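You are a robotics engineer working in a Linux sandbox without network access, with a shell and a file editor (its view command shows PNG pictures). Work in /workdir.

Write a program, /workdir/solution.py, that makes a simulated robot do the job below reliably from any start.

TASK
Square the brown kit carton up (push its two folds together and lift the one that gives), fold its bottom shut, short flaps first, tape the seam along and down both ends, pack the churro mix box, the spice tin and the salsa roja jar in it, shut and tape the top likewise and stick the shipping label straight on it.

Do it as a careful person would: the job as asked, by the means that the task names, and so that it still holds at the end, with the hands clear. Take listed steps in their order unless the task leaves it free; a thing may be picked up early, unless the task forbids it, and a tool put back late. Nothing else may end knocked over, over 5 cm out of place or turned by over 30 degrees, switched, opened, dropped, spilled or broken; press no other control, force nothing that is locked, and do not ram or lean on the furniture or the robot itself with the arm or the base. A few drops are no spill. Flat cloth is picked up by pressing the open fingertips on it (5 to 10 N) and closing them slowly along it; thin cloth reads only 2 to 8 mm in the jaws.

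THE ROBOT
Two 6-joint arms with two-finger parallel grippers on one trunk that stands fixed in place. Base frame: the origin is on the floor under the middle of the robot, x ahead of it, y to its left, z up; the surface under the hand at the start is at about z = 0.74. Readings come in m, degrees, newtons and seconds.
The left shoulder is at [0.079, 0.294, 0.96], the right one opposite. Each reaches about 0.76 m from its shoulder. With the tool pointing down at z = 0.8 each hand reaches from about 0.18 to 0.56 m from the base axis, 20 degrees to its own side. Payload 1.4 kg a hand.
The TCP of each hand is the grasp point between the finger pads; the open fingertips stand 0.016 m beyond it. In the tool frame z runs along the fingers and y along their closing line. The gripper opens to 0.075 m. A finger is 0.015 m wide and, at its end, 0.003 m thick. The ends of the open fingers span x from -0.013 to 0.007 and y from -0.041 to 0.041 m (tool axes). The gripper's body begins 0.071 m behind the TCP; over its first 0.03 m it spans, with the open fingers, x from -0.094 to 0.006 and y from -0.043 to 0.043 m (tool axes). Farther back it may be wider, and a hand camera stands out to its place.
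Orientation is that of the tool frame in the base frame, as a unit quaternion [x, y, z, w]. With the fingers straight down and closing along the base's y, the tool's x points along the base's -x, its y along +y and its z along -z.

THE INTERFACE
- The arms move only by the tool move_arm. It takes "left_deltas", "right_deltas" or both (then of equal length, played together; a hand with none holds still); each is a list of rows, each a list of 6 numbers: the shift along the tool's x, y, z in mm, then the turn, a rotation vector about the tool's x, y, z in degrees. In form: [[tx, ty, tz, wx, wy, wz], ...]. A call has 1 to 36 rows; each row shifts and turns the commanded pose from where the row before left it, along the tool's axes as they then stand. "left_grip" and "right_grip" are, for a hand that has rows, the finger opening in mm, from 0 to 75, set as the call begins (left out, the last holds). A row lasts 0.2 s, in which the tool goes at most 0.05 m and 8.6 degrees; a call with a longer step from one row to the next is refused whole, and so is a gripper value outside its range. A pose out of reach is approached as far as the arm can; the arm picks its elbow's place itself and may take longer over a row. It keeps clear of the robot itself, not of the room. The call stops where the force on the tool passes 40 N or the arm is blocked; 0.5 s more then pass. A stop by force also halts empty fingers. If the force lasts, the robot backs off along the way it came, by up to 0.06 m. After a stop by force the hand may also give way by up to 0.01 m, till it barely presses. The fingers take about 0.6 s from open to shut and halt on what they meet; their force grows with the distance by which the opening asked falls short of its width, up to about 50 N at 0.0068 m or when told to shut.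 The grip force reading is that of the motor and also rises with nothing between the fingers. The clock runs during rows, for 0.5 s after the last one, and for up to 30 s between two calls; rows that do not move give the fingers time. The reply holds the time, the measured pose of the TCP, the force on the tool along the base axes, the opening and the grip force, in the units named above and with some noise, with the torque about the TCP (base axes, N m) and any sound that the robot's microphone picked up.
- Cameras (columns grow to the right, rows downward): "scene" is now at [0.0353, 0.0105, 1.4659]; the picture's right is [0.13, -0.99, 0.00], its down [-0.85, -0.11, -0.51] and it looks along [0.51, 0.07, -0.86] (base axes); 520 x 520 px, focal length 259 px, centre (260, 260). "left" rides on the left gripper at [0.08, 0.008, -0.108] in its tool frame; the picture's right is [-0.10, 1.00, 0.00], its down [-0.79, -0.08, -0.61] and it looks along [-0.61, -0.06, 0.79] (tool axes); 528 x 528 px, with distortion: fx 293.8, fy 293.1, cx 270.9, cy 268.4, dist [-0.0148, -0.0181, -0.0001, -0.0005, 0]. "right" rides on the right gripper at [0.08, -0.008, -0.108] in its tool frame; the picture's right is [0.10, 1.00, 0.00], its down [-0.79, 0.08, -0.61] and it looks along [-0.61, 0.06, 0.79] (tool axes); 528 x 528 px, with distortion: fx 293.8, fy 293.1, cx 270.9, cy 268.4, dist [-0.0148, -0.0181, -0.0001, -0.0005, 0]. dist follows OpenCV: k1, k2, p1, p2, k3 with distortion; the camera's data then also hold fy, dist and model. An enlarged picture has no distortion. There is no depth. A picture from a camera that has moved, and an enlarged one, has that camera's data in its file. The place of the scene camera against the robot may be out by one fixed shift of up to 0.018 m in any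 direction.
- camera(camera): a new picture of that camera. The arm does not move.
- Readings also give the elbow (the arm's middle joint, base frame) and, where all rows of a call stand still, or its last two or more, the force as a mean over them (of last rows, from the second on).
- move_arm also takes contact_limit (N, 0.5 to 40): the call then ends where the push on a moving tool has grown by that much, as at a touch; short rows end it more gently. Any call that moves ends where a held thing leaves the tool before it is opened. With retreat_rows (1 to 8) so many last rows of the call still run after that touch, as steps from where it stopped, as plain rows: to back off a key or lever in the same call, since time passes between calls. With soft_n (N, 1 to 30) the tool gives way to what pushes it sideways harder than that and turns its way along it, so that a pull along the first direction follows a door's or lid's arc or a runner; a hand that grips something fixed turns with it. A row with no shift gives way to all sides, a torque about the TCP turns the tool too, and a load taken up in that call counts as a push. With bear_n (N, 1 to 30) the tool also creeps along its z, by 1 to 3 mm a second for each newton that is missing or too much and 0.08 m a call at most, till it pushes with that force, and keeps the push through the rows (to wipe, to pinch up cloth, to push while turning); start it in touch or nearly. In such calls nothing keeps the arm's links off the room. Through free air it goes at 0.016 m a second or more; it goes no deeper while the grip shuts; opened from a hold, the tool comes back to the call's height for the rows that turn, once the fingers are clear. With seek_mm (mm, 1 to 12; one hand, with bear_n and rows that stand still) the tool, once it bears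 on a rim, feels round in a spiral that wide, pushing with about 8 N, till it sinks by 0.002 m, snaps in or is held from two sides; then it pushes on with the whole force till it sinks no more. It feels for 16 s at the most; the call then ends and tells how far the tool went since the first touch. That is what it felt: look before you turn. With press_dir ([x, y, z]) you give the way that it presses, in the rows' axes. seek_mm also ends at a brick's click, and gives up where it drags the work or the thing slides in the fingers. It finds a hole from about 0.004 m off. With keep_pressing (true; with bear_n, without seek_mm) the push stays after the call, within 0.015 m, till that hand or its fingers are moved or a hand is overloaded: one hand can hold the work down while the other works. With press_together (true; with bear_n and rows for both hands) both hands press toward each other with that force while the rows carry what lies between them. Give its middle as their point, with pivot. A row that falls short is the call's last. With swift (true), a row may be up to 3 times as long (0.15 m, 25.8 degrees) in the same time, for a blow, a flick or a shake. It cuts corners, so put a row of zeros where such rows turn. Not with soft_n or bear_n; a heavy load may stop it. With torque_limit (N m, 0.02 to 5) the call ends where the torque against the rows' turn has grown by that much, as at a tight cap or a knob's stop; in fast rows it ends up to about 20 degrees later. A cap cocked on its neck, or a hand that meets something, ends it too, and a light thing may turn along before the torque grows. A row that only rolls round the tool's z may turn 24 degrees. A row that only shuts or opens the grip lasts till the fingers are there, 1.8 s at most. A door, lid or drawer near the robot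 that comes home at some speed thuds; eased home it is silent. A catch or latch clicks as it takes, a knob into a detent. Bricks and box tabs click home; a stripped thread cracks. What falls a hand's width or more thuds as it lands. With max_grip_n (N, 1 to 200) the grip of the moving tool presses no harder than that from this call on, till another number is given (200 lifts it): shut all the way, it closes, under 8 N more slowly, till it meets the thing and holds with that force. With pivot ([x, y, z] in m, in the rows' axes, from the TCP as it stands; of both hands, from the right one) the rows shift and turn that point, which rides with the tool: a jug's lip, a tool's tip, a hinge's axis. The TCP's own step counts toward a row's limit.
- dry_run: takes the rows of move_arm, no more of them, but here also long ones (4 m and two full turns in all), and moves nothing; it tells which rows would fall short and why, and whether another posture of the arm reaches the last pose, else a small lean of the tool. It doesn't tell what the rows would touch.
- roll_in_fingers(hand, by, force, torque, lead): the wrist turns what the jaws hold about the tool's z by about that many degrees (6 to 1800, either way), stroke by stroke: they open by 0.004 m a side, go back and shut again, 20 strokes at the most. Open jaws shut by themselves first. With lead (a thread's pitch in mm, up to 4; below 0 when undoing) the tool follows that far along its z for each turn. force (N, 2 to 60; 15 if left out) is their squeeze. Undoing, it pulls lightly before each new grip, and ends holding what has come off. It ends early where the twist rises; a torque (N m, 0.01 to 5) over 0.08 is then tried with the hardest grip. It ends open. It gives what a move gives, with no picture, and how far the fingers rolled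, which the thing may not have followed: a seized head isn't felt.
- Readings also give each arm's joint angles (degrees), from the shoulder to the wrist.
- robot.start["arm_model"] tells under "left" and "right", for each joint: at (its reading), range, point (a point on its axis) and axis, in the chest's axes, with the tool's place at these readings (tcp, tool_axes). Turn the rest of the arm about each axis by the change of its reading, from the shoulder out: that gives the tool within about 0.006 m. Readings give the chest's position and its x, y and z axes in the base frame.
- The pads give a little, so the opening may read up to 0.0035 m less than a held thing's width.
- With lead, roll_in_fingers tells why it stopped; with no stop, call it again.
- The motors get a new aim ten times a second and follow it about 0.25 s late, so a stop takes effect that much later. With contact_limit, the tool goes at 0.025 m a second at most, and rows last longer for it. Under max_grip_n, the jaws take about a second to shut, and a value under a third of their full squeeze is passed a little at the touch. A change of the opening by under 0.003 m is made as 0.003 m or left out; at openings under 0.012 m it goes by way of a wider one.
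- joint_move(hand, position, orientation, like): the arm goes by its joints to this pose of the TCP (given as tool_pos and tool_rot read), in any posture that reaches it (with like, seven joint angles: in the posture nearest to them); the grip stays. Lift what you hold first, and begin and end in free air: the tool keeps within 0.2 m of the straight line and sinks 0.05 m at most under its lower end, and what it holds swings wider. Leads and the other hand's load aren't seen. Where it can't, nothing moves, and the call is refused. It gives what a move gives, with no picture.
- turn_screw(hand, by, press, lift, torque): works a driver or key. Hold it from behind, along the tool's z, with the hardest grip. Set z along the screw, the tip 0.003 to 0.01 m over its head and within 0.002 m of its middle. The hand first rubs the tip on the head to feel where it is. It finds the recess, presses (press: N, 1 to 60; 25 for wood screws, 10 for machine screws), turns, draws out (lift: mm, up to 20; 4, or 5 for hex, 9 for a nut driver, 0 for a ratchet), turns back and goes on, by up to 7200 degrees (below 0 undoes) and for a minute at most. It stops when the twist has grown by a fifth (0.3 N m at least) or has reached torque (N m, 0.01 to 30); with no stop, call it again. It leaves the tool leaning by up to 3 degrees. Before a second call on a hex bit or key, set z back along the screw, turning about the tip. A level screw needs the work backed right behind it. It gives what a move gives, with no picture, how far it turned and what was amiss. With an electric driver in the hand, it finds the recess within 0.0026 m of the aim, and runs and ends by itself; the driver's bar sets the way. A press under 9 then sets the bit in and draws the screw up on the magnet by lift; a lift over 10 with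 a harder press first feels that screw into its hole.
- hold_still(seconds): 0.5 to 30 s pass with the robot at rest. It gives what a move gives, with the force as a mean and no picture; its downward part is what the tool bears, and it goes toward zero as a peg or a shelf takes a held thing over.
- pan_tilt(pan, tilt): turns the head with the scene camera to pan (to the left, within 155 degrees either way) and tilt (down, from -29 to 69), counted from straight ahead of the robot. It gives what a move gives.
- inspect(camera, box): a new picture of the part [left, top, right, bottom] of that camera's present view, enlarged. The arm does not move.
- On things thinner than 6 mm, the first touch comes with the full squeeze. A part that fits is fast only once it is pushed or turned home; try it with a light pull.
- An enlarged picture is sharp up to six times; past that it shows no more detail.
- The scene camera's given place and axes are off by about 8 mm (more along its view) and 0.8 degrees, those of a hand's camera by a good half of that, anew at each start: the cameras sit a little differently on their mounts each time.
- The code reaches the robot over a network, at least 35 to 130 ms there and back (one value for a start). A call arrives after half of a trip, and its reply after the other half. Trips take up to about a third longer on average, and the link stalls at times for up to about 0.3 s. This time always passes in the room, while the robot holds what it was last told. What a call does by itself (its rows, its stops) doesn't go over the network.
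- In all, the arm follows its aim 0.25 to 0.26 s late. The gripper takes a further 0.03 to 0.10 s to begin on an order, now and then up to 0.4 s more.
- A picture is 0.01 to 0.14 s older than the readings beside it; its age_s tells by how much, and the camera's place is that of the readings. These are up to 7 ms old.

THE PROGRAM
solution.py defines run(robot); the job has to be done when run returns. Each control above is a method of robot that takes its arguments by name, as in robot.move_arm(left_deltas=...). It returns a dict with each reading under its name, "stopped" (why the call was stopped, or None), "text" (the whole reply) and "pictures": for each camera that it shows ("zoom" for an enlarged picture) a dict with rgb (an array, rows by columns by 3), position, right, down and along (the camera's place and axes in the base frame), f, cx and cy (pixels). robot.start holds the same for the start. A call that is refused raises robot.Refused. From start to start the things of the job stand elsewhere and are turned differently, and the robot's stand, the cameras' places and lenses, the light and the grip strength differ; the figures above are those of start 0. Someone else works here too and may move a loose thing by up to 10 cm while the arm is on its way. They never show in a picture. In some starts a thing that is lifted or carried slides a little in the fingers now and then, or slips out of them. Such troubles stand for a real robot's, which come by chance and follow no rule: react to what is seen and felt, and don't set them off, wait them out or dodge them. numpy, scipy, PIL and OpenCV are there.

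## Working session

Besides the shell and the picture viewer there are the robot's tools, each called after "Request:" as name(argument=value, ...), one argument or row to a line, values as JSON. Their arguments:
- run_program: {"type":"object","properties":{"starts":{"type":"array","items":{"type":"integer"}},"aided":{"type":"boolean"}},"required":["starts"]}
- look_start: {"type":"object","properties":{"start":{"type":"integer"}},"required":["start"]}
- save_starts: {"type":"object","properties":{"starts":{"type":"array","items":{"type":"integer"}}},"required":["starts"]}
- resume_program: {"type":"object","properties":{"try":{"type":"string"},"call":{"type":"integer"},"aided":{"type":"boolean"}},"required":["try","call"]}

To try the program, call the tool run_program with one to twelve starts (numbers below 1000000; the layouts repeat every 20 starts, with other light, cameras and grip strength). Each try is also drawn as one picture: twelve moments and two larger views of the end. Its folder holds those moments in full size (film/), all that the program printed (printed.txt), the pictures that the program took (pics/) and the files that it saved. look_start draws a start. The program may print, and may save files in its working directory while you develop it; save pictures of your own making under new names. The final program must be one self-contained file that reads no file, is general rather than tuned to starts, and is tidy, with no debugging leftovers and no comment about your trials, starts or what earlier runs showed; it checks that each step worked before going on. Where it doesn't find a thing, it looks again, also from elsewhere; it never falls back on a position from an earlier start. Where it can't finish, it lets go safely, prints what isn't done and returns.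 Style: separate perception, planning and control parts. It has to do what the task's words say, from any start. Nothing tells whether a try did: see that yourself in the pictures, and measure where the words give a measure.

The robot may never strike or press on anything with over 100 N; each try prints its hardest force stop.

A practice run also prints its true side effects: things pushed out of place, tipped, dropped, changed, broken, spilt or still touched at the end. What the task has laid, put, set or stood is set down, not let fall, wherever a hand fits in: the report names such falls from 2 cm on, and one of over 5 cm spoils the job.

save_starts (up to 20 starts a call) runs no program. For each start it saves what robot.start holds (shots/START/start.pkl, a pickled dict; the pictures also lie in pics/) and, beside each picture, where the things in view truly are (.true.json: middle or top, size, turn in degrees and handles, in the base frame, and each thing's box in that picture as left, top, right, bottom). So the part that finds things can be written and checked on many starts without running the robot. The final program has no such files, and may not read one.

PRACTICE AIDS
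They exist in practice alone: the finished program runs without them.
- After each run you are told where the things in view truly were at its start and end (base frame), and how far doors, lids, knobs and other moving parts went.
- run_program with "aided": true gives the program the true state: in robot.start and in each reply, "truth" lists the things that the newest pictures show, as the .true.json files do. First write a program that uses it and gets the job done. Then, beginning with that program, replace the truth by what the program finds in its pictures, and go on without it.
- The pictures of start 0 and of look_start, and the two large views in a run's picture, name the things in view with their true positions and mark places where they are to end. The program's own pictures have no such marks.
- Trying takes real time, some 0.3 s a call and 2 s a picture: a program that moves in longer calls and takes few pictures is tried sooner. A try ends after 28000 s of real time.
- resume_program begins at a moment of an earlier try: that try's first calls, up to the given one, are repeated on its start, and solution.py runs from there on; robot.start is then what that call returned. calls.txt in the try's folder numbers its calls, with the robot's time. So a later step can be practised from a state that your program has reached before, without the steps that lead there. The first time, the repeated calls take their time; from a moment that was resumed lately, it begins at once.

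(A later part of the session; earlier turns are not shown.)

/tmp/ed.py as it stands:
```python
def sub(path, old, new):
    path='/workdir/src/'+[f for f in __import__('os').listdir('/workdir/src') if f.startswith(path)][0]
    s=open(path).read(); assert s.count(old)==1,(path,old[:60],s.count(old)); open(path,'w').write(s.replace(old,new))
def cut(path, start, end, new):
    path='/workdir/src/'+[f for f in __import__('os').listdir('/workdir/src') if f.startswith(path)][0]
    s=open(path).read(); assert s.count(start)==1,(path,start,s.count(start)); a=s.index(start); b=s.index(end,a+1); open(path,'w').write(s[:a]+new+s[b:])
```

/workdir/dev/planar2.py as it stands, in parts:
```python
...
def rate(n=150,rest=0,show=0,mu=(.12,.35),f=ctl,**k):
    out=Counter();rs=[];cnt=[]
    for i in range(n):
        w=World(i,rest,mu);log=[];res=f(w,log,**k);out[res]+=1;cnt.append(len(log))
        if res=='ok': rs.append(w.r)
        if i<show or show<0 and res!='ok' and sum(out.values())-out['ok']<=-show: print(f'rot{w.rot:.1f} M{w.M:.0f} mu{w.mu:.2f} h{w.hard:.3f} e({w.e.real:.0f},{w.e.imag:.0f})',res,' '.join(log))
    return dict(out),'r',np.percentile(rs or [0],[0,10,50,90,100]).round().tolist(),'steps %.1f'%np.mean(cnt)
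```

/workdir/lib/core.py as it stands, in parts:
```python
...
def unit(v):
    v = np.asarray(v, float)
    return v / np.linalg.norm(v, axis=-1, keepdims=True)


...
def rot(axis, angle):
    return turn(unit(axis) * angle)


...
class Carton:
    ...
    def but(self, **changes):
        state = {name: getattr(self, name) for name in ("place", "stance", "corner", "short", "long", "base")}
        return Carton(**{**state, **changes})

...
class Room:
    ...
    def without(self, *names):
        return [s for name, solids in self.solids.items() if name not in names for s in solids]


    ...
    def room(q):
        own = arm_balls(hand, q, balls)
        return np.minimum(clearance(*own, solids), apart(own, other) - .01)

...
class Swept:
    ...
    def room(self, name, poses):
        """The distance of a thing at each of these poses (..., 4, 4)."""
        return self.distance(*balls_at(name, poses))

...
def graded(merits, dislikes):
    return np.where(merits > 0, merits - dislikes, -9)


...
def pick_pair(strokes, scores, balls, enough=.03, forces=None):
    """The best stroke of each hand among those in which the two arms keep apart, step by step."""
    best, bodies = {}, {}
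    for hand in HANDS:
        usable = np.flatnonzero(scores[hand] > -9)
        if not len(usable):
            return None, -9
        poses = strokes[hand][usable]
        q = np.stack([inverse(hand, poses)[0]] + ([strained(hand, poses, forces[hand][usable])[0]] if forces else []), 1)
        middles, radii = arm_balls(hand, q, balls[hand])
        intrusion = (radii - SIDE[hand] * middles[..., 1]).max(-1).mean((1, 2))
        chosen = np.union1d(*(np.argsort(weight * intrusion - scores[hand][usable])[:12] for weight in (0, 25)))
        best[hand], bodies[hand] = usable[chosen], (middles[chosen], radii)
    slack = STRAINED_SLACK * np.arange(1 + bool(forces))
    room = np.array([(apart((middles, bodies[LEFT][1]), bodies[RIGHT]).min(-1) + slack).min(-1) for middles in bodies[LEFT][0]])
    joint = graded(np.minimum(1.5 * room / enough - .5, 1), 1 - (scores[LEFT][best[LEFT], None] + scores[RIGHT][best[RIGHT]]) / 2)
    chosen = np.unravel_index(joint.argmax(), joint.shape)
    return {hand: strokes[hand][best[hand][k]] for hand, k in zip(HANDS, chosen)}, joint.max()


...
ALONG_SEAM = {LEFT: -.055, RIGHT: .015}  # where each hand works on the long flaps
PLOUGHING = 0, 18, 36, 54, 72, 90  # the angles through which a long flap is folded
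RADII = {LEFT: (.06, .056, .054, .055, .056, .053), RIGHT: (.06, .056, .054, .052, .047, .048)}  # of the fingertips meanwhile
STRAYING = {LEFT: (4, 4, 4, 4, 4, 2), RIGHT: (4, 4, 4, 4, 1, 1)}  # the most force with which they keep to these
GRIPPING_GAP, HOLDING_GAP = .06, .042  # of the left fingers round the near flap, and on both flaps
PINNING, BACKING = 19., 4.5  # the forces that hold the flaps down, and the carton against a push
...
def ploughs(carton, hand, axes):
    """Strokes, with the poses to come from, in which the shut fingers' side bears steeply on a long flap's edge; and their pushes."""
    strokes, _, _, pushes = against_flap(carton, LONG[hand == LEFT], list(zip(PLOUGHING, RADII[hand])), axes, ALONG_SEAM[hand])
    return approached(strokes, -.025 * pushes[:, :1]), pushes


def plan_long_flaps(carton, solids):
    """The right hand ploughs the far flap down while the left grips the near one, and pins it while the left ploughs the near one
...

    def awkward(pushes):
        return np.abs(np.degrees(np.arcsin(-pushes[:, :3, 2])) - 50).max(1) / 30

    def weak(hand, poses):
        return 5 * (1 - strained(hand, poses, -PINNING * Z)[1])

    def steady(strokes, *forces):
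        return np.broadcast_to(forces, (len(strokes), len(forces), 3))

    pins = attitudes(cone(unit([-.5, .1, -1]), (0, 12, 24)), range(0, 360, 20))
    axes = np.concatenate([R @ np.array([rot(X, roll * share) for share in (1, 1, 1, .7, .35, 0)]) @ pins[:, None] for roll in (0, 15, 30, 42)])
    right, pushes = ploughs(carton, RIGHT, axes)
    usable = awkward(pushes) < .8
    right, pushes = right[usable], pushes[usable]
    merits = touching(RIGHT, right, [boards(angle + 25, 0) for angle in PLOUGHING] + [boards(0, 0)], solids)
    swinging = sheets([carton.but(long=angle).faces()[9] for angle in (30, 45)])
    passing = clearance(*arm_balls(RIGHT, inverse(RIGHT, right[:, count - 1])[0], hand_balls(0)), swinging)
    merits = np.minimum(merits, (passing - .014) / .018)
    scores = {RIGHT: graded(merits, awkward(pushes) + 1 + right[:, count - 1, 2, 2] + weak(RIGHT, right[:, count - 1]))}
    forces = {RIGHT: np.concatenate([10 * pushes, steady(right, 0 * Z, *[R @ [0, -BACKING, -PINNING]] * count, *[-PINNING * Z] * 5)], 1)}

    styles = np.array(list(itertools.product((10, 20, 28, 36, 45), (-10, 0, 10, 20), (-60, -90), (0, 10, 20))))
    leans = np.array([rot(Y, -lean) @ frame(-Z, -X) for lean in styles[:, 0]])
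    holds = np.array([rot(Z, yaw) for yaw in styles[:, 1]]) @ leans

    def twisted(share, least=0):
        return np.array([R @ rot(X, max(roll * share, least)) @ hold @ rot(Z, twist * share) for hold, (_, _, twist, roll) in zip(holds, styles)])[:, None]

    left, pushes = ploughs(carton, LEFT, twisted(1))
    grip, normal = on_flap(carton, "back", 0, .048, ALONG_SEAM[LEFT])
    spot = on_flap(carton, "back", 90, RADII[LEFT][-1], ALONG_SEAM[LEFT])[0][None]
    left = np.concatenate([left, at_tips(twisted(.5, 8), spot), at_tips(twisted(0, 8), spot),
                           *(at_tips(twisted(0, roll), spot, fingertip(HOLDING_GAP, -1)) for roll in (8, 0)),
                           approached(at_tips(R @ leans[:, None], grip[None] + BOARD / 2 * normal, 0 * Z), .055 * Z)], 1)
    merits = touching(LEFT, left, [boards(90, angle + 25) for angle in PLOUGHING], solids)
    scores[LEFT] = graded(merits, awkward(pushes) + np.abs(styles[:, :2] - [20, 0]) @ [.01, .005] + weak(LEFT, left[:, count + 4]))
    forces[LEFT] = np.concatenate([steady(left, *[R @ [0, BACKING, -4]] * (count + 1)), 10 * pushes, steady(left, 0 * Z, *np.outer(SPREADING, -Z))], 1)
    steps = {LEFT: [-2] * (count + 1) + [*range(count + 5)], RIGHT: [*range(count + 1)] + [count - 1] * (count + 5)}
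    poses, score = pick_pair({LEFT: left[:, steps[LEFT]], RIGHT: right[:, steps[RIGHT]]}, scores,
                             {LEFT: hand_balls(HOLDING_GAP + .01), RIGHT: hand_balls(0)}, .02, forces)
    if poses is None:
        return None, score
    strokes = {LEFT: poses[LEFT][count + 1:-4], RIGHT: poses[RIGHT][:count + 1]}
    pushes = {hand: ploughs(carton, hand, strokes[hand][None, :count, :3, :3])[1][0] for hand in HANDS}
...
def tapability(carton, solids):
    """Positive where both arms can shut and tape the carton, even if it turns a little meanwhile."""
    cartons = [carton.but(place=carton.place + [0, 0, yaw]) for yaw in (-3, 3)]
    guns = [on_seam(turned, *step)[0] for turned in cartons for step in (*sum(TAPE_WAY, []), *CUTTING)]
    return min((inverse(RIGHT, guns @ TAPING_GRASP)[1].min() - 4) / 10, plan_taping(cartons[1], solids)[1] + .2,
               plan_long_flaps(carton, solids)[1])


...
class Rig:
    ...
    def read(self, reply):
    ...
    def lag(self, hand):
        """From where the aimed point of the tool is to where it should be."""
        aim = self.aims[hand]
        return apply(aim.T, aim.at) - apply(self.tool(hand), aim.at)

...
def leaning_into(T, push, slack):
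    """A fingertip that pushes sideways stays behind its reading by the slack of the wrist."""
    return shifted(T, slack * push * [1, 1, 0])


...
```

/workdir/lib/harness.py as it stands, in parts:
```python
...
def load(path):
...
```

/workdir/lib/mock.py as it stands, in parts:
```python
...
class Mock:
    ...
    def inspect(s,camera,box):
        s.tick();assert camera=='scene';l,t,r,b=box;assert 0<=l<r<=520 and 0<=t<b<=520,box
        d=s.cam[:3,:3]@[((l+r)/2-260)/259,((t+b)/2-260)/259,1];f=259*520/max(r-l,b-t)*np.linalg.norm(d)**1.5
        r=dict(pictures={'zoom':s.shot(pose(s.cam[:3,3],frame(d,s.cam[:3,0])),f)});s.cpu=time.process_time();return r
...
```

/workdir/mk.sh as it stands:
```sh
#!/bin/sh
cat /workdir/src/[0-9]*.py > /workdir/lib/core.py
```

```bash
cd /workdir; sed -n 272,362p src/80_job.py; cat dev/planar2.py
```

```text
    # ---- folding and taping ----

    def fold(self, hand, poses, pushes, backing):
        """Folds a long flap step by step as it gives. The other hand may back the carton, and then feels how far it sways."""
        rig, other, (along, across) = self.rig, OTHER[hand], self.carton.lid[:3, :2].T
        flap, inward, last = np.equal(LONG, LONG[hand == LEFT]), unit(pushes[0] * [1, 1, 0]), len(poses) - 1
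        least = 6 if self.carton.long[flap][0] < 5 else 2.5
        rig.stroke({hand: poses[:1], **({other: [backing]} if backing else {})})
        origin, sway, farther, force, steps = rig.lag(other), np.zeros(3), 0., (least + .5) * pushes[1], [1]
        while len(steps) < 16:
            k = steps[-1]
            paths = {hand: [Aim(shifted(leaning_into(poses[k], pushes[k], .007), sway + farther * inward), force)]}
            if backing:
                paths[other] = [Aim(backing.T, backing.force - np.clip(force @ across, -BACKING, BACKING) * across)]
            self.note_carton(self.carton.but(long=np.maximum(self.carton.long, flap * SPRUNG * PLOUGHING[k] / 90)))
            rig.stroke(paths, speed=.1)
            swayed = bool(backing) * (origin - rig.lag(other)) @ across * across
            lag, sway = rig.lag(hand) + swayed - sway, swayed
            arrived = k == last and lag @ (inward - Z) < .016
            if k > 2 and (lag[2] > .024 or lag @ inward < -.032 or np.linalg.norm(sway) > .018) or arrived and abs(lag[2]) > .0095:
                raise Failure("the fingers have slipped off a long flap")
            if arrived:
                return sway + farther * inward
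            force = force + rig.force_for(hand, lag)
            pushing, aside = np.clip(force @ pushes[k], least, 14), force - force @ pushes[k] * pushes[k]
            if k == last:  # the tip has slid down the flap toward its crease
                k, farther, pushing, aside = last - 2, farther + .01, least, 0 * Z
            elif lag @ pushes[k] < .009 and (abs(lag @ np.cross(pushes[k], along)) < .012 or steps[-3:] == [k] * 3):
                k += 1
            force = pushing * pushes[k] + aside / max(1, np.linalg.norm(aside) / STRAYING[hand][k])
            steps.append(k)
        self.creased = self.carton.long[0] > 25
        raise Failure("a long flap does not give")

    def crease(self, wall):
        """Bends a short flap in between the jaws; the hand bears down through the carton's middle."""
        rig, carton = self.rig, self.carton
        hand, (*poses, entry, exit) = planned(*plan_creasing(carton, wall, self.room.without("carton")), "crease a short flap")
        self.rest(OTHER[hand])
        rig.travel({hand: entry}, {hand: LEADING_GAP})
        self.expect_carton()
        self.grip_flap(hand, poses[0])
        bending = [*poses[1:-1], between(*poses[-3:-1], 1.25)]
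        self.note_carton(carton.but(short=np.where(np.equal(SHORT, wall), CREASED, carton.short)))
        rig.stroke({hand: [Aim(T, -3.5 * Z, apply(inv(T), carton.lid[:3, 3])) for T in bending]}, speed=.1, wait=2)
        rig.stroke({hand: poses[-1:]})
        rig.grip({hand: LEADING_GAP})
        rig.stroke({hand: [exit]}, speed=.2)
        if not self.see_carton() or abs(self.carton.corner - 90) > 14:
            raise Failure("the carton went askew under a short flap")

    def overbend_short_flaps(self):
        """Bends both short flaps far past level, since they spring back by two fifths."""
        rig = self.rig
        poses, pushes = planned(*plan_overbending(self.carton, self.room.without("carton")), "fold the short flaps")
        rig.travel({hand: poses[hand][0] for hand in HANDS}, dict.fromkeys(HANDS, 0))
        self.expect_carton()
        rig.stroke({hand: [poses[hand][1], Aim(poses[hand][2], 1.5 * pushes[hand][2])] for hand in HANDS}, speed=.1)
        self.note_carton(self.carton.but(short=60))
        forces = np.full(2, 4.5)
        for k in (3, 4, 5, 6, 6):
            rig.stroke({hand: [Aim(leaning_into(poses[hand][k], pushes[hand][k], .018), force * pushes[hand][k])]
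                        for hand, force in zip(HANDS, forces)}, speed=.1)
            forces = np.clip(forces + [rig.force_for(hand, rig.lag(hand)) @ pushes[hand][k] for hand in HANDS], 3, 8)
            forces = np.clip(forces, forces.mean() - .6, forces.mean() + .6)
        bent = all(rig.lag(hand) @ pushes[hand][6] < (.022 if self.packed else .014) for hand in HANDS)
        rig.pause(8)
        rig.stroke({hand: [*poses[hand][[5, 4, 3, 2, 1]], raised(hand, poses[hand][1], .04)] for hand in HANDS}, speed=.15)
        if not bent:
            raise Failure("the short flaps do not give")
        self.note_carton(self.carton.but(short=90))
        self.see_carton()

    def fold_short_flaps(self):
        def score(place):
            carton, solids = self.carton.but(place=place), self.room.without("carton")
            return min([plan_overbending(carton, solids)[1]] + [plan_creasing(carton, wall, solids)[1] for wall in uncreased])

        while not self.creased:
            uncreased = [wall for wall, angle in zip(SHORT, self.carton.short) if angle < 15]
            if self.carton.short.min() > 80 and score(self.carton.place) <= -9:
                return
            if score(self.carton.place) < -.3:
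                self.shift(max(self.places.folding, key=score))
            if uncreased:
                self.crease(uncreased[0])
            else:
                self.overbend_short_flaps()
                self.creased = True

"""planar model of folding the far long flap (complex numbers: real = y outward from the hinge, imag = z up; mm, N)"""
import math,cmath,random
from collections import Counter
import numpy as np
R=math.radians;D=math.degrees
def e(a): return cmath.rect(1,R(a))
def dot(a,b): return a.real*b.real+a.imag*b.imag
def C_at(lean):
    t=min(max(lean/30,0),1.2);return 6.4-.7*t,.6+2.3*t,3.8+2.1*t
def mul(C,f): return complex(C[0]*f.real+C[1]*f.imag,C[1]*f.real+C[2]*f.imag)
def inv(C,add=0):
    a,b,c=C[0]+add,C[1],C[2]+add;d=a*c-b*b;return c/d,-b/d,a/d
class World:
    def __init__(s,i,rest=0,mu=(.12,.35)):
        r=random.Random(i);s.M=r.uniform(260,340);s.mu=r.uniform(*mu);s.rot=r.uniform(-1,6.5);s.e=complex(r.gauss(-2.5,3.5),r.gauss(1,3));s.hard=r.uniform(-.003,.009)
        s.rest=s.th=rest;s.sway=0;s.fr=r.uniform(.3,.9);s.flex=r.uniform(.15,.3);s.off=False;s.soft=r.uniform(.9,1.1);s.p=None;s.f=0j;s.T=0;s.l=None;s.bk=0
    def go(s,cmd,roll,side0,backing):
        if s.p is None: s.p=s.cmd=cmd;s.roll=roll
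        for t in range(1,7):
            c=s.cmd+(cmd-s.cmd)*t/6;ro=s.roll+(roll-s.roll)*t/6;K=inv([x*s.soft for x in C_at(ro)]);nn=e(ro+6);bk=s.bk+(backing-s.bk)*t/6
            for it in range(200):
                d=s.rot+s.flex*dot(s.f,nn);side=side0+ro-d;m=e(side);u=m*1j
                q=s.p+s.e+136*R(d)*nn-s.sway-5*m;r=abs(q);a=D(math.atan2(-q.real,q.imag)+math.asin(min(3.7/max(r,4),1)))
                if a>side or r>75: n=e(a);lever=l=r
                else:
                    b=dot(q,u);l=-b+math.sqrt(b*b-r*r+5625);E=q+l*u;a=D(math.atan2(-E.real,E.imag))+2.8;n=m;lever=75*math.cos(R(a-side));l=75-l
                if r>75 and a>s.rest: s.off=True
                if s.off: f=0j
                else:
                    N=(min(max(19*(a-s.rest),0),s.M*(1+s.hard*(min(a,75)-30)))+max(a-86,0)*40+max(a-90,0)*150)/max(lever,8)
                    s.T=min(max(s.T-1.2*(l-(l if s.l is None else s.l)),-s.mu*N),s.mu*N);s.l=l;f=n*complex(N,s.T)
                s.f+=.15*(f-s.f);net=mul(K,c-s.p)+s.f;mag=abs(net)
                x=bk-s.f.real;s.sway+=.04*(2*x+4*math.copysign(max(abs(x)-2,0),x)-s.sway)
                if mag>s.fr: s.p+=.25*net*(1-s.fr/mag)/(1+2*(a>84))
                elif it>30 and abs(f-s.f)<.08: break
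            s.th=s.rest if s.off else max(a,s.rest);s.rest=max(s.rest,s.th-18 if s.th<42 else .57*s.th);s.r=r
        s.cmd,s.roll,s.bk=cmd,roll,backing
def plan(angles,radii,rolls,side0,back):
    P=[];N=[]
    for a,r,ro in zip(angles,radii,rolls):
        side=side0+ro;off=max(0,(75-r)*math.tan(R(side-a)))+5*max(math.cos(R(side-a)),.4)
        P.append(e(a)*complex(3.7+off,r));N.append(-e(side if side>a else max(a-back*(a<90),side)))
    return P,N
def ctl(w,log,angles=(0,18,36,54,72,90),radii=(60,56,54,52,47,48),shares=(1,1,1,.7,.35,0),roll=30,side0=15,slack=7,stray=(4,4,4,4,1,1),thr=9,BACK=4.5,least0=6,back=0,again=2,most=16,top=14,mode=0):
    rolls=[x*roll for x in shares];P,N=plan(angles,radii,rolls,side0,back);last=len(P)-1
    least=least0 if w.rest<5 else 2.5
    w.go(P[0],rolls[0],side0,0);sway=0;farther=0;force=(least+.5)*N[1];steps=[1]
    while len(steps)<most:
        k=steps[-1];aim=P[k]+slack*N[k].real+sway-farther
        w.go(aim+mul(C_at(rolls[k]),force),rolls[k],side0,min(-(force if mode==0 else dot(force,N[k])*N[k]*mode).real,BACK));lag=aim-w.p
        log.append(f'{k}({-lag.real:.0f},{-lag.imag:.0f}){w.th:.0f}r{w.r:.0f}')
        lag=lag+w.sway-sway;sway=w.sway
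        arrived=k==last and -lag.real-lag.imag<16
        if k>2 and (lag.imag>24 or lag.real>32 or abs(sway)>18) or arrived and abs(lag.imag)>9.5: return 'slip' if w.off else 'sway' if abs(sway)>18 else 'z'
        if arrived:
            w.go(aim+mul(C_at(0),-18j),0,side0,0);log.append(f'pin({w.p.real-aim.real:.0f},{w.p.imag-aim.imag:.0f}){w.th:.0f}r{w.r:.0f}')
            return 'ok' if not w.off and w.th>80 and w.r>24 else 'false'
        force=force+mul(inv(C_at(rolls[k]),1),lag)
        pushing=min(max(dot(force,N[k]),least),top);aside=force-dot(force,N[k])*N[k]
        if k==last: k,farther,pushing,aside=last-again,farther+10,least,0j
        elif dot(lag,N[k])<thr and (abs(dot(lag,N[k]*1j))<12 or steps[-3:]==[k]*3): k+=1
        force=pushing*N[k]+aside/max(1,abs(aside)/stray[k]);steps.append(k)
    return 'long'
def rate(n=150,rest=0,show=0,mu=(.12,.35),f=ctl,**k):
    out=Counter();rs=[];cnt=[]
    for i in range(n):
        w=World(i,rest,mu);log=[];res=f(w,log,**k);out[res]+=1;cnt.append(len(log))
        if res=='ok': rs.append(w.r)
        if i<show or show<0 and res!='ok' and sum(out.values())-out['ok']<=-show: print(f'rot{w.rot:.1f} M{w.M:.0f} mu{w.mu:.2f} h{w.hard:.3f} e({w.e.real:.0f},{w.e.imag:.0f})',res,' '.join(log))
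    return dict(out),'r',np.percentile(rs or [0],[0,10,50,90,100]).round().tolist(),'steps %.1f'%np.mean(cnt)
```

```bash
cd /workdir; cat > /tmp/q1.py <<'E'
import sys;sys.path.insert(0,'/workdir/dev')
from planar2 import *
new=dict(angles=(0,18,36,54,66,78,90),radii=(60,56,54,52,53,54,52),shares=(1,1,1,1,.8,.3,0),roll=36,side0=19,slack=9,stray=(4,4,4,3,1.6,1.5,1.3),thr=7,BACK=4.5,least0=5.5,again=3,most=18,mode=1)
print('old',rate(100))
print('new',rate(100,**new))
print('new rest 25',rate(100,rest=25,**new))
print('new rest 45',rate(100,rest=45,**new))
E
time python /tmp/q1.py
```

```text
old ({'ok': 66, 'slip': 25, 'sway': 9}, 'r', [39.0, 47.0, 52.0, 59.0, 67.0], 'steps 6.8')
new ({'ok': 98, 'sway': 2}, 'r', [42.0, 51.0, 57.0, 63.0, 71.0], 'steps 7.8')
new rest 25 ({'ok': 97, 'sway': 3}, 'r', [43.0, 50.0, 57.0, 63.0, 71.0], 'steps 9.5')
new rest 45 ({'ok': 94, 'z': 5, 'long': 1}, 'r', [46.0, 51.0, 57.0, 63.0, 72.0], 'steps 9.7')
real	0m8.176s
user	0m8.219s
sys	0m0.028s
```

```bash
cd /workdir; cat >> /tmp/q1.py <<'E'
new['thr']=8
print('thr 8',rate(150,**new),rate(100,rest=25,**new),rate(100,rest=45,**new))
new['slack']=8
print('slack 8',rate(150,**new),rate(100,rest=25,**new),rate(100,rest=45,**new))
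E
python /tmp/q1.py | tail -2
cat > /tmp/e1.py <<'E'
exec(open('/tmp/ed.py').read())
sub('54','PLOUGHING = 0, 18, 36, 54, 72, 90 ','PLOUGHING = 0, 18, 36, 54, 66, 78, 90 ')
sub('54','RADII = {LEFT: (.06, .056, .054, .055, .056, .053), RIGHT: (.06, .056, .054, .052, .047, .048)}  # of the fingertips meanwhile',
 'RADII = {LEFT: (.06, .056, .054, .055, .056, .055, .053), RIGHT: (.06, .056, .054, .052, .053, .054, .052)}  # of the fingertips meanwhile')
sub('54','STRAYING = {LEFT: (4, 4, 4, 4, 4, 2), RIGHT: (4, 4, 4, 4, 1, 1)}','STRAYING = {LEFT: (4, 4, 4, 4, 4, 3, 2), RIGHT: (4, 4, 4, 3, 1.6, 1.5, 1.3)}')
sub('54','''    def awkward(pushes):
        return np.abs(np.degrees(np.arcsin(-pushes[:, :3, 2])) - 50).max(1) / 30
''','''    def awkward(pushes, best, span):
        return np.abs(np.degrees(np.arcsin(-pushes[:, :3, 2])) - best).max(1) / span
''')
sub('54','''    axes = np.concatenate([R @ np.array([rot(X, roll * share) for share in (1, 1, 1, .7, .35, 0)]) @ pins[:, None] for roll in (0, 15, 30, 42)])
    right, pushes = ploughs(carton, RIGHT, axes)
    usable = awkward(pushes) < .8
''','''    axes = np.concatenate([R @ np.array([rot(X, roll * share) for share in (1, 1, 1, 1, .8, .3, 0)]) @ pins[:, None] for roll in (15, 30, 36, 42)])
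    right, pushes = ploughs(carton, RIGHT, axes)
    usable = awkward(pushes, 58, 15) < 1
''')
sub('54','graded(merits, awkward(pushes) + 1 + right','graded(merits, awkward(pushes, 58, 15) + 1 + right')
sub('54','graded(merits, awkward(pushes) + np.abs(styles[:, :2]','graded(merits, awkward(pushes, 50, 30) + np.abs(styles[:, :2]')
sub('80','''        least = 6 if self.carton.long[flap][0] < 5 else 2.5
''','''        least = 5.5 if self.carton.long[flap][0] < 5 else 2.5
''')
sub('80','while len(steps) < 16:','while len(steps) < 19:')
sub('80','leaning_into(poses[k], pushes[k], .007)','leaning_into(poses[k], pushes[k], .009)')
sub('80','np.clip(force @ across, -BACKING, BACKING) * across)]','np.clip(force @ pushes[k] * pushes[k] @ across, -BACKING, BACKING) * across)]')
sub('80','arrived and abs(lag[2]) > .0095:','arrived and abs(lag[2]) > .011:')
sub('80','last - 2, farther + .01, least, 0 * Z','last - 3, farther + .01, least, 0 * Z')
sub('80','elif lag @ pushes[k] < .009 and','elif lag @ pushes[k] < .0075 and')
E
python /tmp/e1.py; ./mk.sh; cat > /tmp/p4.py <<'E'
import sys;sys.path.insert(0,'/workdir/lib')
from harness import *
import core,time
for s,ck in ((31,2),(24,7),(5,7),(10,2),(13,7),(38,2)):
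    job,_,_=pickle.load(open(f'runs/063_start{s}/ck_{ck}.pkl','rb'))
    for d in ((0,0,0),(.02,0,-6),(-.02,.02,6)):
        c=job.carton.but(place=job.places.taping+np.array(d),short=90,corner=90)
        t=time.time();plan,score=plan_long_flaps(c,job.room.without('carton'))
        print(s,ck,d,'%.2f'%score,'%.1fs'%(time.time()-t),end=' ')
        if plan is None: print();continue
        grip,poses,pushes,sp=plan
        print('R',np.degrees(np.arcsin(-pushes[RIGHT][:,2])).round(),'L',np.degrees(np.arcsin(-pushes[LEFT][:,2])).round(),'tap %.2f'%tapability(c,job.room.without('carton')))
E
python /tmp/p4.py
```

```text
thr 8 ({'ok': 146, 'sway': 4}, 'r', [38.0, 49.0, 56.0, 62.0, 71.0], 'steps 7.8') ({'ok': 97, 'sway': 3}, 'r', [41.0, 51.0, 58.0, 63.0, 71.0], 'steps 9.2') ({'ok': 95, 'z': 4, 'false': 1}, 'r', [46.0, 51.0, 57.0, 64.0, 68.0], 'steps 9.6')
slack 8 ({'ok': 146, 'sway': 4}, 'r', [38.0, 49.0, 55.0, 62.0, 71.0], 'steps 7.8') ({'ok': 97, 'sway': 3}, 'r', [41.0, 50.0, 57.0, 63.0, 72.0], 'steps 9.3') ({'ok': 96, 'z': 4}, 'r', [45.0, 51.0, 56.0, 64.0, 74.0], 'steps 9.6')
31 2 (0, 0, 0) 0.39 1.3s R [50. 52. 49. 54. 66. 78. 90.] L [50. 47. 51. 54. 66. 78. 90.] tap 0.39
31 2 (0.02, 0, -6) 0.39 1.2s R [50. 52. 49. 54. 66. 78. 90.] L [50. 47. 51. 54. 66. 78. 90.] tap 0.39
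31 2 (-0.02, 0.02, 6) 0.47 1.4s R [50. 52. 49. 54. 66. 78. 90.] L [49. 51. 48. 54. 66. 78. 90.] tap -8.80
24 7 (0, 0, 0) 0.47 1.4s R [50. 52. 49. 54. 66. 78. 90.] L [49. 51. 48. 54. 66. 78. 90.] tap 0.47
24 7 (0.02, 0, -6) 0.40 1.3s R [50. 52. 49. 54. 66. 78. 90.] L [49. 53. 52. 54. 66. 78. 90.] tap 0.40
24 7 (-0.02, 0.02, 6) 0.47 1.7s R [50. 52. 49. 54. 66. 78. 90.] L [49. 51. 48. 54. 66. 78. 90.] tap -8.80
5 7 (0, 0, 0) 0.43 1.8s R [50. 52. 49. 54. 66. 78. 90.] L [49. 51. 48. 54. 66. 78. 90.] tap 0.43
5 7 (0.02, 0, -6) 0.29 1.1s R [52. 51. 51. 54. 66. 78. 90.] L [50. 47. 51. 54. 66. 78. 90.] tap 0.29
5 7 (-0.02, 0.02, 6) 0.47 1.6s R [50. 52. 49. 54. 66. 78. 90.] L [49. 51. 48. 54. 66. 78. 90.] tap -8.80
10 2 (0, 0, 0) 0.39 1.2s R [50. 52. 49. 54. 66. 78. 90.] L [50. 47. 51. 54. 66. 78. 90.] tap 0.39
10 2 (0.02, 0, -6) 0.39 1.0s R [50. 52. 49. 54. 66. 78. 90.] L [50. 47. 51. 54. 66. 78. 90.] tap 0.39
10 2 (-0.02, 0.02, 6) 0.47 1.6s R [50. 52. 49. 54. 66. 78. 90.] L [49. 51. 48. 54. 66. 78. 90.] tap -8.80
13 7 (0, 0, 0) 0.47 1.7s R [50. 52. 49. 54. 66. 78. 90.] L [49. 51. 48. 54. 66. 78. 90.] tap 0.47
13 7 (0.02, 0, -6) 0.40 1.9s R [50. 52. 49. 54. 66. 78. 90.] L [49. 53. 52. 54. 66. 78. 90.] tap 0.40
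13 7 (-0.02, 0.02, 6) 0.47 2.1s R [50. 52. 49. 54. 66. 78. 90.] L [49. 51. 48. 54. 66. 78. 90.] tap -8.80
38 2 (0, 0, 0) 0.39 1.7s R [50. 52. 49. 54. 66. 78. 90.] L [50. 47. 51. 54. 66. 78. 90.] tap 0.39
38 2 (0.02, 0, -6) 0.39 1.1s R [50. 52. 49. 54. 66. 78. 90.] L [50. 47. 51. 54. 66. 78. 90.] tap 0.39
38 2 (-0.02, 0.02, 6) 0.47 2.4s R [50. 52. 49. 54. 66. 78. 90.] L [49. 51. 48. 54. 66. 78. 90.] tap -8.80
```

```bash
cd /workdir; cat > /tmp/p5.py <<'E'
import sys;sys.path.insert(0,'/workdir/lib')
from harness import *
import core,time,inspect
src=inspect.getsource(core.plan_long_flaps)
src=src.replace("    forces = {RIGHT:","""    o=np.argsort(-scores[RIGHT])[:10]
    for i in o: print('  s %.2f m %.2f pass %.3f awk %.2f lean %.2f weak %.2f'%(scores[RIGHT][i],merits[i],passing[i],awkward(pushes,58,15)[i],1+right[i,count-1,2,2],weak(RIGHT,right[:,count-1])[i]),np.degrees(np.arcsin(-pushes[i,:,2])).round(),(R.T@right[i,1,:3,0]).round(2),(R.T@right[i,1,:3,2]).round(2))
    forces = {RIGHT:""")
g=dict(core.__dict__);exec(src,g)
for s,ck in ((31,2),(24,7)):
    job,_,_=pickle.load(open(f'runs/063_start{s}/ck_{ck}.pkl','rb'))
    c=job.carton.but(place=job.places.taping,short=90,corner=90)
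    plan,score=g['plan_long_flaps'](c,job.room.without('carton'));print(score)
E
python /tmp/p5.py
```

```text
  s 0.45 m 0.59 pass 0.025 awk 0.14 lean 0.00 weak 0.00 [57. 56. 57. 58. 66. 78. 90.] [-0.85 -0.41 -0.33] [-0.05  0.68 -0.73]
  s 0.32 m 0.47 pass 0.022 awk 0.10 lean 0.05 weak 0.00 [59. 60. 59. 57. 66. 78. 90.] [ 0.95  0.28 -0.15] [-0.3   0.61 -0.74]
  s 0.28 m 0.66 pass 0.026 awk 0.33 lean 0.05 weak 0.00 [55. 53. 54. 56. 66. 78. 90.] [-0.85 -0.51 -0.08] [-0.3   0.61 -0.74]
  s 0.26 m 0.49 pass 0.026 awk 0.18 lean 0.05 weak 0.00 [57. 59. 55. 56. 66. 78. 90.] [ 0.93  0.01 -0.37] [-0.3   0.61 -0.74]
  s 0.21 m 0.39 pass 0.021 awk 0.13 lean 0.06 weak 0.00 [56. 60. 57. 56. 66. 78. 90.] [-0.45 -0.69 -0.56] [-0.27  0.71 -0.65]
  s 0.20 m 0.30 pass 0.024 awk 0.10 lean 0.00 weak 0.00 [58. 57. 57. 58. 66. 78. 90.] [ 0.88 -0.32 -0.36] [-0.05  0.68 -0.73]
  s 0.20 m 0.46 pass 0.022 awk 0.22 lean 0.05 weak 0.00 [56. 55. 56. 57. 66. 78. 90.] [-0.95 -0.28  0.15] [-0.3   0.61 -0.74]
  s 0.17 m 0.36 pass 0.021 awk 0.19 lean 0.00 weak 0.00 [61. 57. 58. 60. 66. 78. 90.] [-0.98 -0.18 -0.1 ] [-0.05  0.68 -0.73]
  s 0.16 m 0.35 pass 0.020 awk 0.20 lean 0.00 weak 0.00 [61. 58. 59. 60. 66. 78. 90.] [ 0.99 -0.07 -0.14] [-0.05  0.68 -0.73]
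  s 0.14 m 0.59 pass 0.025 awk 0.45 lean 0.00 weak 0.00 [52. 52. 51. 54. 66. 78. 90.] [-0.85 -0.44 -0.28] [-0.05  0.6  -0.8 ]
0.39185349803403224
  s 0.53 m 0.87 pass 0.030 awk 0.34 lean 0.00 weak 0.00 [56. 53. 53. 54. 66. 78. 90.] [-0.62 -0.59 -0.51] [-0.05  0.68 -0.73]
  s 0.51 m 0.88 pass 0.030 awk 0.33 lean 0.05 weak 0.00 [53. 54. 53. 54. 66. 78. 90.] [ 0.8  -0.27 -0.54] [-0.3   0.61 -0.74]
  s 0.47 m 0.57 pass 0.024 awk 0.10 lean 0.00 weak 0.00 [58. 57. 57. 58. 66. 78. 90.] [ 0.88 -0.32 -0.36] [-0.05  0.68 -0.73]
  s 0.45 m 0.59 pass 0.025 awk 0.14 lean 0.00 weak 0.00 [57. 56. 57. 58. 66. 78. 90.] [-0.85 -0.41 -0.33] [-0.05  0.68 -0.73]
  s 0.43 m 0.66 pass 0.026 awk 0.18 lean 0.05 weak 0.00 [57. 59. 55. 56. 66. 78. 90.] [ 0.93  0.01 -0.37] [-0.3   0.61 -0.74]
  s 0.32 m 0.47 pass 0.022 awk 0.10 lean 0.05 weak 0.00 [59. 60. 59. 57. 66. 78. 90.] [ 0.95  0.28 -0.15] [-0.3   0.61 -0.74]
  s 0.32 m 1.00 pass 0.033 awk 0.54 lean 0.14 weak 0.00 [50. 50. 50. 54. 66. 78. 90.] [ 0.77 -0.12 -0.62] [-0.5   0.49 -0.71]
  s 0.30 m 0.93 pass 0.031 awk 0.58 lean 0.05 weak 0.00 [49. 54. 53. 54. 66. 78. 90.] [-0.66 -0.69 -0.31] [-0.3   0.61 -0.74]
  s 0.28 m 0.66 pass 0.026 awk 0.33 lean 0.05 weak 0.00 [55. 53. 54. 56. 66. 78. 90.] [-0.85 -0.51 -0.08] [-0.3   0.61 -0.74]
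  s 0.25 m 0.62 pass 0.025 awk 0.23 lean 0.14 weak 0.00 [58. 56. 54. 57. 66. 78. 90.] [ 0.84  0.47 -0.27] [-0.5   0.49 -0.71]
0.474060865634639
```

```bash
cd /workdir; cat > /tmp/q2.py <<'E'
import sys;sys.path.insert(0,'/workdir/dev')
from planar2 import *
new=dict(angles=(0,18,36,54,66,78,90),radii=(60,56,54,52,53,54,52),shares=(1,1,1,1,.8,.3,0),roll=36,side0=19,slack=9,stray=(4,4,4,3,1.6,1.5,1.3),thr=7.5,BACK=4.5,least0=5.5,again=3,most=19,mode=1)
for roll,s0 in ((30,20),(36,19),(42,15),(42,12),(30,15)):
    new.update(roll=roll,side0=s0);print(roll,s0,rate(200,**new))
E
python /tmp/q2.py
cat > /tmp/p6.py <<'E'
import sys;sys.path.insert(0,'/workdir/lib')
from harness import *
import core,time,inspect
s2=inspect.getsource(core.pick_pair).replace("    chosen = np.unravel","""    for j in range(joint.shape[1]):
        i=joint[:,j].argmax();P=strokes[RIGHT][best[RIGHT][j]]
        print('   joint %.2f room %.3f L %.2f R %.2f'%(joint[i,j],room[i,j],scores[LEFT][best[LEFT][i]],scores[RIGHT][best[RIGHT][j]]),'push',np.degrees(np.arcsin(-unit(forces[RIGHT][best[RIGHT][j]][1])[2])).round(),'x',P[6,:3,0].round(2),'z',P[6,:3,2].round(2))
    chosen = np.unravel""")
g=dict(core.__dict__);exec(s2,g);exec(inspect.getsource(core.plan_long_flaps),g)
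for s,ck in ((31,2),(24,7)):
    job,_,_=pickle.load(open(f'runs/063_start{s}/ck_{ck}.pkl','rb'))
    c=job.carton.but(place=job.places.taping,short=90,corner=90)
    plan,score=g['plan_long_flaps'](c,job.room.without('carton'));print(score)
E
python /tmp/p6.py
```

```text
30 20 ({'ok': 191, 'sway': 6, 'slip': 3}, 'r', [35.0, 49.0, 55.0, 62.0, 71.0], 'steps 7.7')
36 19 ({'ok': 194, 'sway': 4, 'slip': 2}, 'r', [37.0, 50.0, 56.0, 62.0, 71.0], 'steps 7.8')
42 15 ({'ok': 193, 'sway': 5, 'slip': 2}, 'r', [38.0, 50.0, 56.0, 63.0, 72.0], 'steps 7.7')
42 12 ({'ok': 194, 'sway': 4, 'slip': 2}, 'r', [38.0, 50.0, 56.0, 63.0, 71.0], 'steps 7.8')
30 15 ({'ok': 193, 'sway': 4, 'slip': 3}, 'r', [35.0, 50.0, 56.0, 63.0, 73.0], 'steps 7.6')
   joint 0.21 room 0.030 L 0.71 R -0.28 push 44.0 x [-0.94  0.33  0.09] z [ 0.07  0.45 -0.89]
   joint 0.14 room 0.023 L 0.60 R -0.32 push 50.0 x [-0.77  0.59  0.24] z [ 0.07  0.45 -0.89]
   joint 0.09 room 0.020 L 0.60 R -0.42 push 43.0 x [-0.98  0.1  -0.16] z [ 0.18  0.28 -0.94]
   joint -0.23 room 0.015 L 0.60 R -0.32 push 48.0 x [-0.9   0.42 -0.05] z [ 0.18  0.28 -0.94]
   joint 0.11 room 0.043 L 0.71 R -0.48 push 53.0 x [-0.72 -0.37 -0.59] z [ 0.12  0.77 -0.63]
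   joint 0.39 room 0.032 L 0.71 R 0.08 push 52.0 x [-0.94  0.33  0.09] z [ 0.07  0.45 -0.89]
   joint 0.30 room 0.023 L 0.60 R 0.00 push 54.0 x [-0.77  0.59  0.24] z [ 0.07  0.45 -0.89]
   joint 0.24 room 0.018 L 0.60 R 0.21 push 60.0 x [-0.9   0.42 -0.05] z [ 0.18  0.28 -0.94]
   joint -9.00 room -0.032 L 0.45 R 0.14 push 52.0 x [-0.55  0.83  0.03] z [ 0.02  0.05 -1.  ]
   joint 0.00 room 0.043 L 0.71 R -0.70 push 60.0 x [-0.72 -0.37 -0.59] z [ 0.12  0.77 -0.63]
   joint 0.03 room 0.023 L 0.60 R -0.53 push 61.0 x [-0.77  0.59  0.24] z [ 0.07  0.45 -0.89]
   joint -9.00 room -0.022 L 0.45 R 0.20 push 55.0 x [-0.14  0.94  0.3 ] z [-0.05  0.29 -0.95]
   joint -9.00 room -0.029 L 0.45 R 0.32 push 60.0 x [ 0.14 -0.94 -0.3 ] z [-0.05  0.29 -0.95]
   joint -9.00 room -0.026 L 0.45 R 0.26 push 59.0 x [-0.21 -0.94 -0.28] z [-0.05  0.29 -0.95]
   joint -9.00 room -0.018 L 0.45 R 0.28 push 53.0 x [-0.47  0.84  0.28] z [-0.05  0.29 -0.95]
   joint 0.11 room 0.018 L 0.60 R -0.06 push 54.0 x [-0.2   0.84  0.51] z [-0.13  0.5  -0.86]
   joint -9.00 room -0.026 L 0.45 R 0.09 push 56.0 x [ 0.2  -0.84 -0.51] z [-0.13  0.5  -0.86]
   joint 0.22 room 0.023 L 0.60 R -0.15 push 55.0 x [-0.52  0.71  0.48] z [-0.13  0.5  -0.86]
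   joint -9.00 room -0.043 L 0.45 R 0.16 push 58.0 x [-0.11 -0.99 -0.05] z [ 0.02  0.05 -1.  ]
   joint -9.00 room -0.040 L 0.45 R 0.20 push 57.0 x [-0.44 -0.89 -0.05] z [ 0.02  0.05 -1.  ]
   joint -9.00 room -0.024 L 0.45 R 0.09 push 53.0 x [-0.81  0.59  0.02] z [ 0.02  0.05 -1.  ]
   joint -9.00 room -0.032 L 0.45 R 0.45 push 56.0 x [-0.55  0.83  0.03] z [ 0.02  0.05 -1.  ]
   joint -9.00 room -0.034 L 0.45 R 0.17 push 57.0 x [-0.24  0.97  0.05] z [ 0.02  0.05 -1.  ]
0.39185349803403224
   joint 0.21 room 0.030 L 0.69 R -0.28 push 44.0 x [-0.94  0.33  0.09] z [ 0.07  0.45 -0.89]
   joint 0.11 room 0.023 L 0.53 R -0.32 push 50.0 x [-0.77  0.59  0.24] z [ 0.07  0.45 -0.89]
   joint 0.20 room 0.025 L 0.88 R -0.48 push 53.0 x [-0.72 -0.37 -0.59] z [ 0.12  0.77 -0.63]
   joint 0.47 room 0.020 L 0.87 R 0.08 push 52.0 x [-0.94  0.33  0.09] z [ 0.07  0.45 -0.89]
   joint 0.27 room 0.023 L 0.53 R 0.00 push 54.0 x [-0.77  0.59  0.24] z [ 0.07  0.45 -0.89]
   joint 0.21 room 0.018 L 0.53 R 0.21 push 60.0 x [-0.9   0.42 -0.05] z [ 0.18  0.28 -0.94]
   joint -0.19 room 0.015 L 0.53 R -0.16 push 51.0 x [-0.24 -0.67 -0.7 ] z [-0.13  0.73 -0.67]
   joint -9.00 room -0.029 L 0.86 R 0.20 push 55.0 x [-0.14  0.94  0.3 ] z [-0.05  0.29 -0.95]
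   joint -9.00 room -0.047 L 0.86 R 0.32 push 60.0 x [ 0.14 -0.94 -0.3 ] z [-0.05  0.29 -0.95]
   joint -9.00 room -0.046 L 0.86 R 0.43 push 59.0 x [-0.21 -0.94 -0.28] z [-0.05  0.29 -0.95]
   joint -9.00 room -0.034 L 0.86 R 0.51 push 54.0 x [-0.53 -0.82 -0.22] z [-0.05  0.29 -0.95]
   joint 0.32 room 0.023 L 0.53 R 0.11 push 45.0 x [-0.92  0.35  0.16] z [-0.05  0.29 -0.95]
   joint -9.00 room -0.024 L 0.86 R 0.30 push 54.0 x [-0.74  0.63  0.24] z [-0.05  0.29 -0.95]
   joint -9.00 room -0.027 L 0.86 R 0.28 push 53.0 x [-0.47  0.84  0.28] z [-0.05  0.29 -0.95]
   joint -9.00 room -0.026 L 0.86 R 0.25 push 56.0 x [ 0.2  -0.84 -0.51] z [-0.13  0.5  -0.86]
   joint -9.00 room -0.019 L 0.86 R 0.32 push 50.0 x [-0.48 -0.79 -0.39] z [-0.13  0.5  -0.86]
   joint 0.17 room 0.024 L 0.69 R -0.36 push 46.0 x [-0.77  0.49  0.4 ] z [-0.13  0.5  -0.86]
   joint 0.20 room 0.023 L 0.53 R -0.12 push 55.0 x [-0.52  0.71  0.48] z [-0.13  0.5  -0.86]
   joint -9.00 room -0.059 L 0.86 R 0.47 push 57.0 x [-0.44 -0.89 -0.05] z [ 0.02  0.05 -1.  ]
   joint -9.00 room -0.027 L 0.86 R 0.53 push 53.0 x [-0.81  0.59  0.02] z [ 0.02  0.05 -1.  ]
   joint -9.00 room -0.034 L 0.86 R 0.45 push 56.0 x [-0.55  0.83  0.03] z [ 0.02  0.05 -1.  ]
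   joint 0.35 room 0.023 L 0.53 R 0.18 push 51.0 x [-0.56 -0.61 -0.56] z [-0.13  0.73 -0.67]
0.474060865634639
```

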